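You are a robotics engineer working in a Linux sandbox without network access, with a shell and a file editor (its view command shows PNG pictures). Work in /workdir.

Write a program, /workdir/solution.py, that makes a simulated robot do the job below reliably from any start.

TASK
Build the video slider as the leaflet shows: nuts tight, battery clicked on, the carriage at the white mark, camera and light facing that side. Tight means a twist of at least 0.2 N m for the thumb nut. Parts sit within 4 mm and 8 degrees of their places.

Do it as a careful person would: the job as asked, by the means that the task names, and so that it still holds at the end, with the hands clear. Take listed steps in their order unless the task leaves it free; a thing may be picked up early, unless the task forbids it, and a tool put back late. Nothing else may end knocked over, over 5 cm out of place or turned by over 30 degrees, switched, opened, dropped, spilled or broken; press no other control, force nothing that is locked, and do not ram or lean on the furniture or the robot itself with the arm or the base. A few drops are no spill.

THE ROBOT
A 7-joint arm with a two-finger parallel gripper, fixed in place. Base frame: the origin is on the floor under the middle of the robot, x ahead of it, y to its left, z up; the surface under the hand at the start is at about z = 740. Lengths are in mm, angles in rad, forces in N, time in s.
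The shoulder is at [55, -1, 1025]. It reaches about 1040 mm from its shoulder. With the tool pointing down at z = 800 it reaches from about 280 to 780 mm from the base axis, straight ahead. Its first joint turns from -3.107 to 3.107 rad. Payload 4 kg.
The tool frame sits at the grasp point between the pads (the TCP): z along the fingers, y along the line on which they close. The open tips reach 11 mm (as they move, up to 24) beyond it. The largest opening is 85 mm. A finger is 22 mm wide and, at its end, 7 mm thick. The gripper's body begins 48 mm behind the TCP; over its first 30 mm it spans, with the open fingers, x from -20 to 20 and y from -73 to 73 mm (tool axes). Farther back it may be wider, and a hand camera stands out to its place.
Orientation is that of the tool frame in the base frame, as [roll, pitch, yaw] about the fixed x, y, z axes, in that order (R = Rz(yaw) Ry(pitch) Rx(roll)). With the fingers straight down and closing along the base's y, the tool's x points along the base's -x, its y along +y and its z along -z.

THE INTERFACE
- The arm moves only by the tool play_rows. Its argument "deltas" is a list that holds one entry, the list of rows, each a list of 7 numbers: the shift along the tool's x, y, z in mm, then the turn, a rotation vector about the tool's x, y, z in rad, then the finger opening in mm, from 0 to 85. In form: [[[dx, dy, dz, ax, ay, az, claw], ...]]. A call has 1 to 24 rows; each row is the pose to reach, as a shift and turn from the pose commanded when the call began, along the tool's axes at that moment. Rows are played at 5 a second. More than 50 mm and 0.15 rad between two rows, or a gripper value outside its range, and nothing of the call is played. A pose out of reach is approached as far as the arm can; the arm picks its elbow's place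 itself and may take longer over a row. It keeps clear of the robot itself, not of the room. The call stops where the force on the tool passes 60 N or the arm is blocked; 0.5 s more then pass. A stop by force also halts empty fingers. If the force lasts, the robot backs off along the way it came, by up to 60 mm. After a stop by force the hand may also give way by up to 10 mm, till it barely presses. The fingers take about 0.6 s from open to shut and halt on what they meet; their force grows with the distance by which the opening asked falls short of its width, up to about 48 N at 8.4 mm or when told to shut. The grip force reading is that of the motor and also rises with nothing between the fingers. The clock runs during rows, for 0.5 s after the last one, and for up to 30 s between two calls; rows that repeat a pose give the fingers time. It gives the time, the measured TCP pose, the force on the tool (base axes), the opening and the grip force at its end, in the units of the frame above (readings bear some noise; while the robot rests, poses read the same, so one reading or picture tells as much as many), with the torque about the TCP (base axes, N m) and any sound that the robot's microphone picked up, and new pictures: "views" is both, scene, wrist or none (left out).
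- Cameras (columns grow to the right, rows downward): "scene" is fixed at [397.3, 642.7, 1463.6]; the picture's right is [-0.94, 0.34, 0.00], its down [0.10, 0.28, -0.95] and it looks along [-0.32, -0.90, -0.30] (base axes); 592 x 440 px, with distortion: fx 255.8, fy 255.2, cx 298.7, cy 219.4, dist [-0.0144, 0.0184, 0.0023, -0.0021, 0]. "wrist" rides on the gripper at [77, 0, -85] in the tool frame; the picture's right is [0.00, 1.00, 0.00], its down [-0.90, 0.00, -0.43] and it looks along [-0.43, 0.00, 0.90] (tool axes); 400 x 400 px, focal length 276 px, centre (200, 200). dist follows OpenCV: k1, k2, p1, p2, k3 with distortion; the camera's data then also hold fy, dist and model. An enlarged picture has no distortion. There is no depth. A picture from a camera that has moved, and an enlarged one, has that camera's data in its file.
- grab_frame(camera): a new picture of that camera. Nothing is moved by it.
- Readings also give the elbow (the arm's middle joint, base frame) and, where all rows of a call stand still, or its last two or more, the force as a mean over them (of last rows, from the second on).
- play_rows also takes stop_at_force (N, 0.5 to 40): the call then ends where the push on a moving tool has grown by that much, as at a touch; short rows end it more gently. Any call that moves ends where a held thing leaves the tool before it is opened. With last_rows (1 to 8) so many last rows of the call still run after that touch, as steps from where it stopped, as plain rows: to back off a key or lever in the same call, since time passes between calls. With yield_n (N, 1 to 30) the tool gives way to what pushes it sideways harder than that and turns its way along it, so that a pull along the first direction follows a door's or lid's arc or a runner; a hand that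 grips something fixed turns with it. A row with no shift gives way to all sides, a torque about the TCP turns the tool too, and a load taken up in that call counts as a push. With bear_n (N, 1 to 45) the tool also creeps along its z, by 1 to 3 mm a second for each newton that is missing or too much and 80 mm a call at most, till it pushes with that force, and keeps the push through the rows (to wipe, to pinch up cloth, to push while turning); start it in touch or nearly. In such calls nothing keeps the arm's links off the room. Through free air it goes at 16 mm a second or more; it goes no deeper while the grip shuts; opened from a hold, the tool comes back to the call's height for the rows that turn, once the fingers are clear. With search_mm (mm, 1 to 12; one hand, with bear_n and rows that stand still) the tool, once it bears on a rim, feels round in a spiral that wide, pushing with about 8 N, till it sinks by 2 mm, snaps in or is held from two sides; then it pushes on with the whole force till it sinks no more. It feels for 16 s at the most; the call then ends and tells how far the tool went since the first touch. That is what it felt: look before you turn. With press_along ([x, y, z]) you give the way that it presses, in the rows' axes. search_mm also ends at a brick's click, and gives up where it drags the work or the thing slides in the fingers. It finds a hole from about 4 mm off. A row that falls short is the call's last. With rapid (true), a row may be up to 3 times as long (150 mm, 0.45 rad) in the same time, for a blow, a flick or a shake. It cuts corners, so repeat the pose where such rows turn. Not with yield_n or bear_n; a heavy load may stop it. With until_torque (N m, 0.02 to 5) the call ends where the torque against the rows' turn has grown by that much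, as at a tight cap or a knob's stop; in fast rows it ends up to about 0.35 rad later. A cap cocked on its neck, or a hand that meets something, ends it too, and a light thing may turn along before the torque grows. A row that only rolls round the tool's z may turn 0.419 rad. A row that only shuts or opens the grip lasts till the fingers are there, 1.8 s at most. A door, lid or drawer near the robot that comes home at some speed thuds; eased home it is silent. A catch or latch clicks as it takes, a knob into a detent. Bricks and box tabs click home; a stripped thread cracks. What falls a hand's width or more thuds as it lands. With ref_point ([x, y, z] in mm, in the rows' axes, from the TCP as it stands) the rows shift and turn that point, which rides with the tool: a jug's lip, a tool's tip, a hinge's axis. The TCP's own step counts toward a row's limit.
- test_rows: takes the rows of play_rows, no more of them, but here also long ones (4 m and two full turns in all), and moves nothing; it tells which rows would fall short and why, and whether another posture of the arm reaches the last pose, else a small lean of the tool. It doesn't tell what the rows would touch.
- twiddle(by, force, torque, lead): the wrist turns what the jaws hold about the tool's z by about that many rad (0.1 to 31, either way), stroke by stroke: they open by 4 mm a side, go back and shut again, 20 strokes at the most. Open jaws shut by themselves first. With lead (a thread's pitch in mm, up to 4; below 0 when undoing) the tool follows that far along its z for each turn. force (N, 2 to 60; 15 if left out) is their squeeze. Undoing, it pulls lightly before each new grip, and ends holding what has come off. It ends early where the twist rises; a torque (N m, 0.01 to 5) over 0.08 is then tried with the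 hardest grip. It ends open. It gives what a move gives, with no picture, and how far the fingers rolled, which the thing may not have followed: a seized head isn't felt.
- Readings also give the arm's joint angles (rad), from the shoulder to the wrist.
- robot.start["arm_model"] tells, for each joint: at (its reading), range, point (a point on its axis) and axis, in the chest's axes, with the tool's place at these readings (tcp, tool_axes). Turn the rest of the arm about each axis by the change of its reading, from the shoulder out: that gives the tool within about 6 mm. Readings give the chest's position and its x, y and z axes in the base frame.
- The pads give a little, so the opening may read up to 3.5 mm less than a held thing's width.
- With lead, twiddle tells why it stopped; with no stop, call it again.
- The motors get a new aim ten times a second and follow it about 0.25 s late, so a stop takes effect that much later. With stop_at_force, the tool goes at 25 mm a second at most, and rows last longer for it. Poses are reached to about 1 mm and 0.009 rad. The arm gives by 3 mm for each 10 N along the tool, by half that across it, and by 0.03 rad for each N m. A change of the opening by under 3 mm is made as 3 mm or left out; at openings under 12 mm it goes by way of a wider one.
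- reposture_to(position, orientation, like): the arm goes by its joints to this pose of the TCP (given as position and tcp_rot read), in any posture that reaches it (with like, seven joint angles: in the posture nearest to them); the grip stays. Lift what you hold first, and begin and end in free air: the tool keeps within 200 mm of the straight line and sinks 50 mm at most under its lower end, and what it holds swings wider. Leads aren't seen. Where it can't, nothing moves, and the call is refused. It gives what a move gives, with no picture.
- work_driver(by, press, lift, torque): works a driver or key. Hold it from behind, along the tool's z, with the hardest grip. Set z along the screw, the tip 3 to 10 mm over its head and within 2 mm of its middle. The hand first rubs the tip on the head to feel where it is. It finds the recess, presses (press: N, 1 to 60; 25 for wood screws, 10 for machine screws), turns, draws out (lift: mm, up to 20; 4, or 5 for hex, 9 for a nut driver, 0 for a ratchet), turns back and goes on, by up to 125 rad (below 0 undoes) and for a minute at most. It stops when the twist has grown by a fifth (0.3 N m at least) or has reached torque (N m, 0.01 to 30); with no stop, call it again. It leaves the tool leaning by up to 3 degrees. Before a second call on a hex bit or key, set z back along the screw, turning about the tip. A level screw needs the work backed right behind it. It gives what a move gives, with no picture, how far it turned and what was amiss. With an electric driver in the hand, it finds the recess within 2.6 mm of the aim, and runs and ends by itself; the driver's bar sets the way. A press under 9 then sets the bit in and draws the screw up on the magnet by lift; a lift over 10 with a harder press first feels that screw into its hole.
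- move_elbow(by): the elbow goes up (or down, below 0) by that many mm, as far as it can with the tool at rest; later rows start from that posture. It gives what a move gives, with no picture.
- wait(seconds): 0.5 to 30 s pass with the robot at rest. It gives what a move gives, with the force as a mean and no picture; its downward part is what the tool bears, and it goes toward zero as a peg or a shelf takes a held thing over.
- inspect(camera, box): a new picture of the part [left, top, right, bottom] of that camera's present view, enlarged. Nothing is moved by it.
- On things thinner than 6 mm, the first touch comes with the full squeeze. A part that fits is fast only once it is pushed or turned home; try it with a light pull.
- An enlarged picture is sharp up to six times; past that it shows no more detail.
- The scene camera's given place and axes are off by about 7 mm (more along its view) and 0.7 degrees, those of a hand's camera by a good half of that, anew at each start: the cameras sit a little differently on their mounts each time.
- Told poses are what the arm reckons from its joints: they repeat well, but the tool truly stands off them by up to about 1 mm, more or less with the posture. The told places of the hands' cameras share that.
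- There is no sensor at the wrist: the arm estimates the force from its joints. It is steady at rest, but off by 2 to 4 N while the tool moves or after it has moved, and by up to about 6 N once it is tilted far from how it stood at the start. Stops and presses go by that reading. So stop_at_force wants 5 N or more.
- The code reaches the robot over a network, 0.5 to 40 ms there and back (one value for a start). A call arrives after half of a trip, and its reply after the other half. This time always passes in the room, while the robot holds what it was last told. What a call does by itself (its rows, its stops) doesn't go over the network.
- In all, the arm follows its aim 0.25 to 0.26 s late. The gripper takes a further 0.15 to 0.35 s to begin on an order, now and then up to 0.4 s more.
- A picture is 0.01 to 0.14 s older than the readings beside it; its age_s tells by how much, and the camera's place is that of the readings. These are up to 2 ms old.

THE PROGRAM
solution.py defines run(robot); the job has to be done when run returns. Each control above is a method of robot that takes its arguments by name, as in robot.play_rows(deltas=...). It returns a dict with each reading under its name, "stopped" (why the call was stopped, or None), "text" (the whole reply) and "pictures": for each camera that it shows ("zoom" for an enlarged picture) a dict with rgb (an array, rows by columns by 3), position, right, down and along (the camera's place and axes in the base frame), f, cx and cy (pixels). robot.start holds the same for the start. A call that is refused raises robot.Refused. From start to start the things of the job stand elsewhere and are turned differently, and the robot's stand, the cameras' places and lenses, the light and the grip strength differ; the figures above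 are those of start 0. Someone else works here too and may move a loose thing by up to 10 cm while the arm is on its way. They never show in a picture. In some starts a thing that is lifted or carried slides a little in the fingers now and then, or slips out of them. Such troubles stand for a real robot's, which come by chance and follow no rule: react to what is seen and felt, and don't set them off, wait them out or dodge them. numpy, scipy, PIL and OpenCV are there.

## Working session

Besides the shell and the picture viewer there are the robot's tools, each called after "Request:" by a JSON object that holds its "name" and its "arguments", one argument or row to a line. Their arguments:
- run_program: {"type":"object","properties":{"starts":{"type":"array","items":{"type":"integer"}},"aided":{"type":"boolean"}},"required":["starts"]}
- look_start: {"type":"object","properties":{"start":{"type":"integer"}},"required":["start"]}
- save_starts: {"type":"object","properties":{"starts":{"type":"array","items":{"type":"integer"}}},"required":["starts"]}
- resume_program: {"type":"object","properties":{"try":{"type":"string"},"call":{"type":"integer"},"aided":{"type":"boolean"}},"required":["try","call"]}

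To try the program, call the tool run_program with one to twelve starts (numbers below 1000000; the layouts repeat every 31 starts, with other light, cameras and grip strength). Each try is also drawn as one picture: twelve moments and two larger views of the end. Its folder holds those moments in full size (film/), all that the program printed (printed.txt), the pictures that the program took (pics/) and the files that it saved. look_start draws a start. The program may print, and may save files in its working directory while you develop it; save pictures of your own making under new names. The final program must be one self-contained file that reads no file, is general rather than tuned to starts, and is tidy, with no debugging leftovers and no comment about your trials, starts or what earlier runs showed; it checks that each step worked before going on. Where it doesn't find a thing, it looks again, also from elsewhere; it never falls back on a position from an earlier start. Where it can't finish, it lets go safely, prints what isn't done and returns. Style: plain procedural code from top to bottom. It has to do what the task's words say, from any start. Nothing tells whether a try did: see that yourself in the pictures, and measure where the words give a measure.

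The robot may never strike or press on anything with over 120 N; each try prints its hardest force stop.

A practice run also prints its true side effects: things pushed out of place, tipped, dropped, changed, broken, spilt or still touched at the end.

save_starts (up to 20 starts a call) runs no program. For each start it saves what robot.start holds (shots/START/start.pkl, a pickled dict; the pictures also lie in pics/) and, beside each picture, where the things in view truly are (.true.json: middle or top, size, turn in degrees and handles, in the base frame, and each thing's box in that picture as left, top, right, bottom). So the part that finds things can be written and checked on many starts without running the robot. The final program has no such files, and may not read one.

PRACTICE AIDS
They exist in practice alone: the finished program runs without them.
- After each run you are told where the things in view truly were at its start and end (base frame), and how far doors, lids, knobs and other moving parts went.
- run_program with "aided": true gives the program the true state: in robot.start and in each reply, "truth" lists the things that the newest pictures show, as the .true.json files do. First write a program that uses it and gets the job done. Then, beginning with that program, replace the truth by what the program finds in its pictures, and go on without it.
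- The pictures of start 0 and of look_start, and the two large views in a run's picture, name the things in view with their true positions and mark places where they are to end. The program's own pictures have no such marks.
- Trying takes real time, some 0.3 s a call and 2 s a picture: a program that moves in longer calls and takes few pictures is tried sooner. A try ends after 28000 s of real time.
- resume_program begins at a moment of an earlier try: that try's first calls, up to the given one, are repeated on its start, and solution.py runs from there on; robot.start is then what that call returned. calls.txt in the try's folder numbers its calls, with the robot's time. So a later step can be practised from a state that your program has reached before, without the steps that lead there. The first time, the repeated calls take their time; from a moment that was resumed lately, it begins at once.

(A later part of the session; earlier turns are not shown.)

```bash
cd /workdir && cat src/45_spot.py && cat src/30_arm.py
```

```text
# ---------------------------------------------------------------- spotting parts

SURE = 0.55


def patch(radius, step):
    """Level shifts that fill a circle."""
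    line = np.arange(-(radius // step), radius // step + 1) * step
    shifts = np.array(np.meshgrid(line, line, [0.0])).reshape(3, -1).T
    return shifts[norm(shifts, axis=1) <= radius + step / 2]


def turned(kind, stance, step):
    """A stance in all its different turns about the upright through the part's middle."""
    up, middle = stance[2, :3], apply(stance, kind.body.middle) * (1, 1, 0)
    repeats = sum(up @ S[:3, :3] @ up > 0.999 for S in kind.alike)
    reach = norm((apply(stance, kind.body.cloud) - middle)[:, :2], axis=1).max()
    return [pose(turn=Z * a) @ pose(-middle) @ stance for a in spaced(0, TURN / repeats, min(1.3 * step / reach, 0.3))]


def resting(kind, level=BENCH, leans=None):
    """The different ways in which a part can lie on a level surface, the upright one first."""
    size, ups, taken = kind.body.high - kind.body.low, [], np.zeros((0, 3))
    for up in unit(np.array([Z, X, Y, -X, -Y, -Z, *(leans or kind.leans)])):
        if abs(up) @ size < 90 and not (norm((taken - up) * np.maximum(size, 20), axis=1) < 10).any():
            ups.append(up)
            taken = np.vstack([taken, up @ np.array(kind.alike)[:, :3, :3]])
    return [pose(Z * (level - (kind.body.cloud @ up).min()), swing(up, Z) if up[2] > -1 else X * np.pi) for up in ups]


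def righted(kind, T):
    """Of the poses that look like T, the most upright."""
    return max((T @ S for S in kind.alike), key=lambda U: round(U[2, 2], 6))


def laid(body, T):
    """A pose put just on the bench if it nearly is, and flat if it nearly lies flat there."""
    if lowest(body, T) > BENCH + 2:
        return T
    face = unit(np.round(T[2, :3]))
    if face @ T[2, :3] > 0.998:
        T = T @ pose(body.middle, swing(face, T[2, :3])) @ pose(-body.middle)
    return moved(T, (BENCH - lowest(body, T)) * Z)


def play_of(kind, T):
    """A part that stands as usual is known to be level and at its height."""
    usual = any(abs(T[2, 3] - S[2, 3]) < 2 and T[2, :3] @ S[2, :3] > 0.995 for S in kind.stances)
    return kind.play if usual else LOOSE


def blockers_of(*apart):
    """The known things, but for those, as bodies with poses."""
    return [(t.body, t.T) for t in state.things if t.T is not None and not any(t is other for other in apart)]


def upper_half(body, T):
    points = apply(T, body.cloud[::3])
    return points[points[:, 2] >= np.median(points[:, 2])]


def overlaps(kind, T, blockers):
    """Whether the upper half of a part would be inside something else; if it stands as usual, also just over it."""
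    body, middle = kind.body, apply(T, kind.body.middle)
    rises = (0, 6) if play_of(kind, T) is LOOSE else (-12, -6, 0, 6)
    points = np.vstack([upper_half(body, T) + rise * Z for rise in rises])
    return any(distance(other.solids, apply(inv(U), points)).min() < -3 for other, U in blockers
               if norm(apply(U, other.middle) - middle) < body.radius + other.radius)


def coverage(body, T, pictures, blockers):
    """How much of a body the pictures take in; what shows from one place only counts less."""
    points, seen = upper_half(body, T)[::2], {}
    for picture in pictures:
        place = tuple(np.round(picture.place))
        seen[place] = seen.get(place, False) | unblocked(picture, points, blockers)
    return np.sqrt(np.minimum(np.sum(list(seen.values()), axis=0) / min(len(seen), 2), 1)).mean()


def settle(kind, T, pictures, blockers, play, reach, turns=()):
    """The best fit of a part within reach of a rough pose, or of other turns of it, as (quality, pose)."""
    body, step = kind.body, max(reach / 6, 1.0)
    middle = apply(T, body.middle) * (1, 1, 0)
    pictures = best_pictures(pictures, apply(T, body.cloud[::7]), 5) if len(pictures) > 5 else pictures
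    poses = [pose(middle, Z * a * min(reach / body.radius, 0.3)) @ pose(-middle) @ T for a in np.linspace(-1, 1, 9)]
    poses += [moved(U, middle) for U in turns]
    starts = [T] + [U for _, U in peaks(body, poses, patch(reach, step), pictures, step, 1.9 * step, 3)]
    fits = [fit(body, U, pictures, play, blockers, np.geomspace(1.5 * step, 0.6, 5)) for U in starts]
    found, T = max(((quality(body, U, pictures, blockers), U) for U in fits), key=first)
    if len(kind.alike) == 1 and len(turns):
        U = fit(body, T @ pose(turn=Z * np.pi), pictures, play, blockers)
        return max((found, T), (quality(body, U, pictures, blockers), U), key=first)
    return found, T


def evidence(body, T, pictures, blockers):
    """Like the quality, but of two poses that fit alike, the one that explains more gets more."""
    return quality(body, T, pictures, blockers) * support(body, T, pictures, blockers).matched ** 0.5


def any_way_up(kind, middle, pictures, blockers):
    """The likeliest pose of a part that may lean on something, with its middle about that place."""
    def best_fit(starts):
        fits = [fit(body, T, pictures, ANY_WAY, blockers, np.geomspace(1.3 * step, 0.6, 9)) for T in starts]
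        return max(fits, key=lambda T: evidence(body, T, pictures, blockers) * (lowest(body, T) > BENCH - 3))

    body = kind.body
    step = max(np.median(body.high - body.low) / 8, 4)
    leans = [np.sqrt(1 - z * z) * bearing(2.4 * k) + z * Z for k, z in enumerate(spaced(-1, 1, 0.002))]
    shifts = np.vstack([middle + patch(4 * step, step) + k * step * Z for k in range(-4, 5)])
    turns = [turned(kind, moved(T, -apply(T, body.middle)), step) for T in resting(kind, leans=leans)]
    T = best_fit([peaks(body, poses, shifts, pictures, step, step, 1)[0][1] for poses in turns])
    return best_fit([T @ pose(body.middle, np.pi * axis) @ pose(-body.middle) for axis in (0 * X, X, Y, Z)])


def spot(kind, stances, places, pictures, blockers, keep=6):
    """Where such a part may be, as (quality, pose), the best first. places(step) gives the places to try."""
    step = float(np.clip(kind.body.radius / 16, 3.5, 9))
    places, results = places(step), []
    for stance in stances:
        turns = turned(kind, stance, step)
        for T in search(kind.body, turns, places, step, pictures, keep, blockers):
            found, T = settle(kind, T, pictures, blockers, play_of(kind, T), 12, turns)
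            if not overlaps(kind, T, blockers):
                results.append((found * coverage(kind.body, T, pictures, blockers), T))
                if results[-1][0] > 0.75:
                    break
    return sorted(results, key=first, reverse=True)


# ---------------------------------------------------------------- the arm

UPPER_ARM, FOREARM, HAND_LENGTH = 421.0, 314.0, 310.0
FULL_STRETCH, FULL_BEND = 731.0, 1.95
CRUISE = BENCH + 95


def note(reply):
    state.tool = pose(reply['position'], Rotation.from_euler('xyz', reply['tcp_rot']).as_rotvec())
    state.roll, state.opening = reply['joint angles'][6], reply['opening']
    sound = reply.get('heard') or ''
    state.clicked = (state.clicked or 'snap' in sound or 'click' in sound) and 'pop' not in sound
    return reply


def azimuth(place):
    return np.arctan2(place[1] - state.shoulder[1], place[0] - state.shoulder[0])


def posture(T):
    """For poses of the tool: how far the wrist is from the shoulder, and its three angles, with the elbow up."""
    axis = T[..., :3, 2]
    wrist = T[..., :3, 3] - HAND_LENGTH * axis - state.shoulder
    stretch, out = norm(wrist, axis=-1), unit(wrist * (1, 1, 0))
    side = out[..., [1, 0, 2]] * (-1, 1, 0)
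    cosine = (FOREARM ** 2 + stretch ** 2 - UPPER_ARM ** 2) / (2 * FOREARM * stretch)
    pitch = (np.arcsin(wrist[..., 2] / stretch) - np.arccos(np.clip(cosine, -1, 1)))[..., None]
    forearm, under = np.cos(pitch) * out + np.sin(pitch) * Z, np.sin(pitch) * out - np.cos(pitch) * Z
    x, y, z = np.einsum('...i,...ij->j...', forearm, T[..., :3, :3])
    return SimpleNamespace(stretch=stretch, swivel=np.arctan2((side * axis).sum(axis=-1), (under * axis).sum(axis=-1)),
                           bend=np.arctan2(np.hypot(x, y), z), roll=np.arctan2(y, x))


def strain(T):
    """How awkward poses of the tool are for the arm; endless where they cannot be reached."""
    p = posture(T)
    possible = (250 < p.stretch) & (p.stretch < FULL_STRETCH) & (p.bend < FULL_BEND) & (abs(p.swivel) < 1.2)
    cost = np.maximum(p.stretch - 690, 0) ** 2 / 2500 + 2 * np.maximum(abs(p.roll) - 2.3, 0) ** 2 + 0.4 * p.swivel ** 2
    return cost + np.where(possible & (abs(p.roll) < 2.8), 0, np.inf)


def tool_pose(place, tilt, twist):
    """The tool pointing down, twisted off the arm's bearing, and then tilted by a rotation vector."""
    return pose(place, tilt) @ pose(turn=Z * (azimuth(place) + twist)) @ pose(turn=X * np.pi)


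def attitude(T, roll):
    """Place, tilt and twist of a pose of the tool. Its last joint tells in which round the twist is."""
    tilt = swing(-Z, T[:3, 2])
    twist = yaw_of(pose(turn=-tilt) @ T) - azimuth(T[:3, 3])
    return np.array([*T[:3, 3], *tilt, roll + wrap(twist - roll)])


def leg(start, end, speed):
    """The rows from one attitude to another, with a soft start and end."""
    change = end - start
    turning = norm(change[3:6]) + abs(change[6]) + 1.3 * abs(wrap(azimuth(end) - azimuth(start)))
    count = int(np.ceil(1.5 * max(5 * norm(change[:3]) / speed, turning / 0.14)))
    shares = np.arange(1, count + 1) / max(count, 1)
    return [tool_pose(a[:3], a[3:6], a[6]) for a in start + np.outer(shares ** 2 * (3 - 2 * shares), change)]


def play(path, **options):
    """Takes the tool through the poses, as far as it gets. Gives the last reply; a stop not asked for is trouble."""
    for begin in range(0, len(path), 24):
        steps = [inv(state.aim) @ T for T in path[begin:begin + 24]]
        rows = [[float(v) for v in (*D[:3, 3], *turn_of(D), state.claw)] for D in steps]
        reply = note(state.robot.play_rows(deltas=[rows], **options))
        ended = reply['stopped'] or 'out of reach' in reply['text']
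        state.aim = state.tool if ended else state.aim @ steps[-1]
        log_stop(reply, options)
        if reply['stopped'] and not options:
            raise Trouble(f"a move was stopped ({reply['stopped']})")
        if ended or norm((state.aim - state.tool)[:3, 3]) > 40:
            break
    return reply


def glide(goal, speed=80.0, rest=1, **options):
    """Goes straight to a pose nearby."""
    start = attitude(state.aim, state.roll)
    return play(leg(start, attitude(goal, start[6]), speed) + [goal] * rest, **options)


def set_claw(opening):
    state.claw = float(np.clip(opening, 0, 85))
    return play([state.aim] * 5)


def is_at(T):
    error = inv(T) @ state.tool
    return norm(error[:3, 3]) < 8 and norm(turn_of(error)) < 0.06


def trim():
    """Rows count from the commanded pose. This moves the idea of it toward where the free tool really is."""
    error = inv(state.aim) @ state.tool
    log_short(is_at(state.aim), error)
    state.aim = state.aim @ pose(error[:3, 3] / 2, turn_of(error) / 2) if is_at(state.aim) else state.tool


# ---------------------------------------------------------------- keeping clear

def gap_to(body, T, others):
    """The least distance from a body to the others (body, pose); 40 stands for plenty."""
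    gap, points, middle = 40.0, apply(T, body.cloud), apply(T, body.middle)
    for other, U in others:
        if norm(apply(U, other.middle) - middle) < body.radius + other.radius + gap:
            local = (points - U[:3, 3]) @ U[:3, :3]
            local = local[(np.maximum(other.low - local, local - other.high) < gap).all(axis=1)]
            if len(local):
                gap = min(gap, distance(other.solids, local).min(),
                          distance(body.solids, apply(inv(T) @ U, other.cloud)).min())
    return gap


def lowest(body, T):
    return (body.cloud @ T[2, :3]).min() + T[2, 3]


def carried(T):
    """What moves with the tool at that pose, as (body, pose)."""
    shape = hand(state.opening)
    return [(shape.pads, T), (shape.rest, T)] + ([(state.held.body, T @ state.hold)] if state.held else [])


def room(T):
    others = blockers_of(state.held)
    return min(min(gap_to(body, U, others), lowest(body, U) - BENCH) for body, U in carried(T))


def within_reach(T):
    """The pose, drawn in and with the wrist unbent as far as the arm needs."""
    out = bearing(azimuth(T[:3, 3]))
    while posture(T).stretch > FULL_STRETCH + 2 and norm((T[:3, 3] - state.shoulder)[:2]) > 300:
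        T = moved(T, -out)
    return moved(T, turn=max(posture(T).bend - FULL_BEND - 0.05, 0) * np.cross(out, Z))


def raised(a, height):
    """An attitude lifted until the hand and its load are over that height."""
    T = tool_pose(a[:3], a[3:6], a[6])
    T = moved(T, Z * max(0, height - min(lowest(*item) for item in carried(T))))
    return attitude(within_reach(T), a[6])


def route(goal):
    """A way up, across and down to a pose, no higher than is needed to keep clear of everything."""
    start, end = attitude(state.aim, state.roll), attitude(goal, posture(goal).roll)
    speed = 170.0 if state.held else 220.0
    wanted = min(15, room(state.aim) - 1, room(goal) - 1)
    floor = BENCH if norm((end - start)[:2]) < 60 else CRUISE
    clearance, best = -np.inf, []
    for height in np.arange(floor, BENCH + 340, 30):
        stops = [start, raised(start, height), raised(end, height), end]
        path = [within_reach(T) for a, b in zip(stops, stops[1:]) for T in leg(a, b, speed)] + [goal]
        least = min(room(T) for T in path)
        if least > clearance + 0.5:
            clearance, best = least, path
        if clearance >= wanted:
            break
    if clearance < min(wanted, 2):
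        raise Trouble('no free way was found')
    return best + [goal]


def travel(goal, strict=True):
    for _ in range(3):
        play(route(goal))
        trim()
        if is_at(goal):
            return
    if strict:
        raise Trouble('the arm fell short of its aim')


def cheapest(options, extra):
    """The best of the options (cost, item), where a slow, further cost is worked out only as far as needed."""
    best = (np.inf, None)
    for cost, item in sorted(options, key=first):
        if cost >= best[0]:
            break
        cost += extra(item)
        if cost < best[0]:
            best = (cost, item)
    return best
```

```bash
cd /workdir && cat src/20_parts.py && cat dev/ed.py && cat dev/build.py
```

```text
# ---------------------------------------------------------------- the parts
# A part's origin is under its middle, with z up as it sits in the slider.
# The base's x runs along the rods, and its white mark is on the -y side.

SIDES = (1, -1)
STUD_X = 159.2
ROD_Y = 18.0
MARK = np.array([0, -33.1, 12])
LONG = 150.0  # a body of a greater radius is looked at end by end

# How far a rough pose may be off: three shifts and three turns.
FLAT = (15, 15, 0.5, 0.003, 0.003, 0.3)
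LEANING = (15, 15, 1.0, 0.05, 0.05, 0.3)
LOOSE = (15, 15, 4.0, 0.15, 0.15, 0.3)
ANY_WAY = (10, 10, 10, 0.3, 0.3, 0.3)


def spins(count, axis=Z, flip_at=None):
    """The poses in which a part looks the same: turns about an axis, and perhaps end for end."""
    result = [pose(turn=axis * TURN * k / count) for k in range(count)]
    if flip_at is not None:
        result += [T @ pose(2 * flip_at * axis, np.roll(axis, 1) * np.pi) for T in result]
    return result


def grip(height, across, width, depths, cost=0.0, x=0.0, y=0.0):
    """Two opposite faces to hold about that place, and how far beyond it the finger tips may go."""
    return SimpleNamespace(middle=np.array([x, y, height]), across=across, width=width, depths=depths, cost=cost)


def kind(body, alike, grips=(), count=1, heights=(0.0,), squeeze=9.0, play=FLAT, stiff=False, leans=()):
    """A sort of part. A stiff one is a push fit.

    The heights are those over the bench at which a loose, upright one may be.
    The leans are slanting directions in the part that may point up once it has fallen.
    """
    return SimpleNamespace(body=body, alike=alike, grips=grips, count=count, squeeze=squeeze, play=play, stiff=stiff,
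                           stances=[pose(Z * (BENCH + height)) for height in heights], leans=leans)


def grooved(length, slab, ribs, colour):
    """A slab with three ribs, between which the two rods lie."""
    return [box(length, 58.8, slab, colour), box(length, 20, ribs, colour),
            *(box(length, (26.1 * s, 29.4 * s), ribs, colour) for s in SIDES)]


def pocket(x, length, width, top, y=0.0):
    return rim(box((x - length / 2, x + length / 2), (y - width / 2, y + width / 2), (0, top), rounding=0))


def socket():
    return rim(box(13, 13, (0, 1), rounding=0), -Z)


KINDS = {
    'carriage': kind(
        model(*grooved(190, (6, 25.4), (0, 6), 'blue'), pocket(0, 37, 37, 25.4), pocket(46, 11, 30.8, 25.4),
              *(pocket(80 * s, 12.9, 12.9, 25.4) for s in SIDES), rim(drum(21.3, 0, 25.4, middle=(-48, 0, 0)))),
        spins(1), [grip(14, Y, 58.8, (8, 4, 0, -3), abs(x) / 10, x) for x in (0, 30, -30)]),
    'base': kind(
        model(box(356, 80, (0, 11.8), 'dark', 0.8, 3), pocket(0, 12.2, 14.4, MARK[2], MARK[1]),
              *(box((172.2 * s, 178 * s), 60, (11.8, 37.6), 'dark', 0.5) for s in SIDES),
              *(drum(6, 11.8, 60.5, middle=(STUD_X * s, 0, 0)) for s in SIDES)),
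        spins(1)),
    'leaflet': kind(
        model(box(420, (0, 150), (-2, 0), 'white', 0, 6), unseen(box(420, (0, 297), (-150, -2), step=50)),
              unseen(box(420, (150, 297), (-2, 0), step=50))),
        spins(1), count=0),
    'stand': kind(
        model(box(120, 110, (0, 19.6), 'wood', step=3), pocket(-35.5, 12, 32.3, 19.6, y=-30)), spins(1)),
    'rod': kind(
        model(drum(15, -151, 151, axis=0, step=18), drum(15, -171, -151, axis=0), drum(15, 151, 171, axis=0)),
        spins(24, X, 0), [grip(0, Y, 15, (5.5, 4, 2.5))], 2, (7.5, 19.3)),
    'rack': kind(
        model(box(188, 12, (0, 6), 'wood', step=4), *(box((94 * s, 106 * s), 84, (0, 12), 'wood', 1) for s in SIDES),
              *(box((94 * s, 106 * s), (y, y + 4), (12, 20), 'wood', 1) for s in SIDES for y in (-36, -16, 12, 32))),
        spins(2), count=0),
    'windscreen': kind(
        model(drum(32, 0, 30.4, 'yellow'), dome(31.6, 29.4, 'yellow'), rim(drum(17, 0, 1), -Z)),
        spins(24), [grip(19, Y, 32, (9, 5, 1))], squeeze=5.0),
    'riser': kind(
        model(box(36, 36, (0, 24), 'gold', 1.5), box(12, 12, (24, 32), 'grey', 0.6)),
        spins(4), [grip(16, Y, 36, (6, 3, 0)), grip(16, Z, 32, (6, 2), 3)], leans=[8 * X - 12 * Z]),
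    'drive': kind(
        model(box(10, 30, (0, 52), 'purple', 2)),
        spins(2, flip_at=26),
        [grip(38, Y, 30, (10, 5, 2, -2, -5)), grip(38, X, 10, (10, 5, 0), 0.1), grip(26, Z, 52, (2, -5), 3)]),
    'battery': kind(
        model(box(44, 26, (0, 18), 'teal', 2.3)),
        spins(2, flip_at=9), [grip(10, Y, 26, (6, 3, 0)), grip(11, X, 44, (5, 3, 0), 1), grip(9, Z, 18, (6, 0), 2)]),
    'level': kind(
        model(drum(20, 0.3, 15.8, 'lime'), rim(drum(4.7, 0, 15.8))),
        spins(24), [grip(11, Y, 20, (4, 2, 0.5)), grip(6, Y, 20, (1, 0), 2), grip(8, Z, 15.5, (4, 1), 2)]),
    'clamp': kind(
        model(*grooved(24, (6.4, 15.5), (0, 6.4), 'red'), rim(drum(7.5, 0, 15.5)), rim(drum(7.5, 0, 15.5), -Z)),
        spins(2), [grip(9.5, Y, 58.8, (6, 3, 0.5)), grip(9.5, X, 24, (6, 3, 0.5), 1), grip(5, Y, 58.8, (2, 0.5), 2),
                   *(grip(9.5, X, 24, (3, 0.5), 2.5, y=19 * s) for s in SIDES), grip(7.75, Z, 15.5, (4, -3), 3)], 2),
    'camera': kind(
        model(box(58, 36, (0, 43.6), 'white'), drum(28.5, -30.7, -18, 'dark', 1, (0, 0, 23.7)),
              *(box((22.9 * s, 25.4 * s), 24, (43.6, 47.5), 'white') for s in SIDES), socket()),
        spins(1), [grip(28, X, 58, (14, 8, 2)), grip(23.7, Y, 48.7, (10, 4, -2), 2.5, y=-6.35),
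                   grip(21.8, Z, 43.6, (4, -2), 3)], leans=[12.7 * s * X + 14.7 * Y for s in SIDES]),
    'light': kind(
        model(box(46, 26, (0, 43.8)), box(46, (-20.5, -13), (0, 4)), socket(),
              *(box((19.8 * s, 23 * s), (-17.4, -13), (4, 43.8)) for s in SIDES),
              *(box((16.1 * s, 23 * s), (-20.5, -17.4), (4, 43.8)) for s in SIDES)),
        spins(1), [grip(28, X, 46, (14, 8, 2)), grip(28, Y, 26, (12, 6), 0.6), grip(21.9, Z, 43.8, (4, -2), 3),
                   *(grip(24, Y, 33.5, (9, 5), 3, 19 * s, -3.75) for s in SIDES)]),
    'saddle': kind(
        model(*grooved(24, (0, 12.7), (12.7, 19.5), 'grey'), rim(drum(7.3, 0, 19.5)), rim(drum(7.3, 0, 19.5), -Z)),
        spins(2), [grip(11, Y, 58.8, (7, 4, 1)), grip(8, Y, 58.8, (2,), 2), grip(10, X, 24, (6, 3, 0), 3),
                   *(grip(7, X, 24, (3, 1), 4, y=19 * s) for s in SIDES), grip(9.75, Z, 19.5, (4, -3), 4)], 2),
    'microphone': kind(
        model(box(22, 22, (0, 21.8), 'dark'), drum(16, 21.8, 58.3), rim(drum(13, 0, 59.8)), socket()),
        spins(4), [*(grip(44, bearing(k * TURN / 24), 16, (14, 8, 2, -4), 0.1 * min(k, 6 - k)) for k in range(6)),
                   grip(11, Y, 22, (6, 0), 4), grip(29.5, Z, 59, (5, 2), 4)]),
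    'nut': kind(
        model(drum(26.1, 5, 16.2, 'dark'), drum(16, 0, 5, 'dark'), rim(drum(7.8, 0, 16.2))),
        spins(24), [grip(10, Y, 26, (6, 4, 1)), grip(12.5, Y, 26, (4,), 0.7), grip(3, Y, 26, (5.5, 4), 2),
                    grip(8.1, Z, 16.2, (4, -2), 3)], 2, leans=[Z - X]),
    'post': kind(
        model(box(12, 12, (0, 70), 'grey', 0.7)),
        spins(4, flip_at=35), [grip(56, Y, 12, (12, 6, 2, -2, -4.5)), grip(35, Z, 70, (3, 0), 3)], 2, (4.7, 0.0),
        play=LEANING),
    'filter': kind(
        model(box(38.6, 3.2, (0, 56), 'orange', 0.5, 1.2)),
        spins(2, flip_at=28), [grip(50, Y, 3.2, (7, 4, 2)), grip(28, X, 38.6, (0.5, -7.7, -13.4), 3)],
        heights=(4.6, 0.0), play=LEANING, stiff=True),
}


# ---------------------------------------------------------------- the hand

def tip_of(opening):
    """How far the finger tips reach beyond the TCP."""
    return 24.0 - 55 * (1 - np.sqrt(1 - ((opening / 2 - 5.5) / 57.15) ** 2))


@lru_cache(maxsize=None)
def hand_at(opening):
    """The hand in the tool frame: its pads, its fingers with the pads, and all of it."""
    def pair(xs, inner, outer, zs):
        return [box(xs, (inner * s, outer * s), zs, rounding=0, step=5) for s in SIDES]

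    half, tip = opening / 2, tip_of(opening)
    pads = pair(22, half, half + 7.3, (tip - 37, tip))
    links = [*pair(18, half + 7.3, half + 14, (tip - 37, tip - 6)), *pair(39, half, half + 27, (tip - 50, tip - 37)),
             *pair(39, 0.8 * half, min(half + 34, 73), (tip - 60, tip - 50)), box(76, 76, (-70, -62), step=8)]
    palm = [box(40, 124 + opening / 4, (-92, tip - 60), step=8), box(84, 84, (-170, -72), step=12),
            box((35, 105), 46, (-128, -72), step=8), box((30, 80), 98, (-175, -128), step=12),
            box(98, 98, (-365, -170), step=20)]
    return SimpleNamespace(pads=model(*pads), fingers=model(*pads, *links), rest=model(*links, *palm))


def hand(opening):
    return hand_at(int(round(min(max(opening, 0), 85))))
def sub(path, a, b):
    path='/workdir/'+path; s=open(path).read(); assert s.count(a)>=1, (path,a); open(path,'w').write(s.replace(a,b,1))
def swap(path, name, text):
    """replace a top-level function"""
    import re
    path='/workdir/'+path; s=open(path).read(); a=s.index(f'\ndef {name}(')+1
    m=re.search(r'\n\n\n(?=\S)',s[a:]); b=a+m.start()+1 if m else len(s)
    open(path,'w').write(s[:a]+text.strip('\n')+'\n'+s[b:] if text.strip() else s[:a]+s[b+2:])
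"""build.py [final] [resume=runs/.../state_N.pkl] [exp=file]"""
import sys,glob,re,pickle
opt=dict(a.split('=') if '=' in a else (a,1) for a in sys.argv[1:])
s=''.join(open(f).read() for f in sorted(glob.glob('/workdir/src/*.py')))
if 'final' in opt:
    s=''.join(l for l in s.splitlines(True) if not re.match(r'\s*log(_\w+)?\(',l))
else:
    s+='\nRESUME = '+(repr(open(opt['resume'],'rb').read()) if 'resume' in opt else 'None')+'\n'+open('/workdir/dev/devlog.py').read()
    if 'exp' in opt: s+='\n'+open(opt['exp']).read()
compile(s,'solution.py','exec'); open('/workdir/solution.py','w').write(s); print(len(s.splitlines()),'lines')
```

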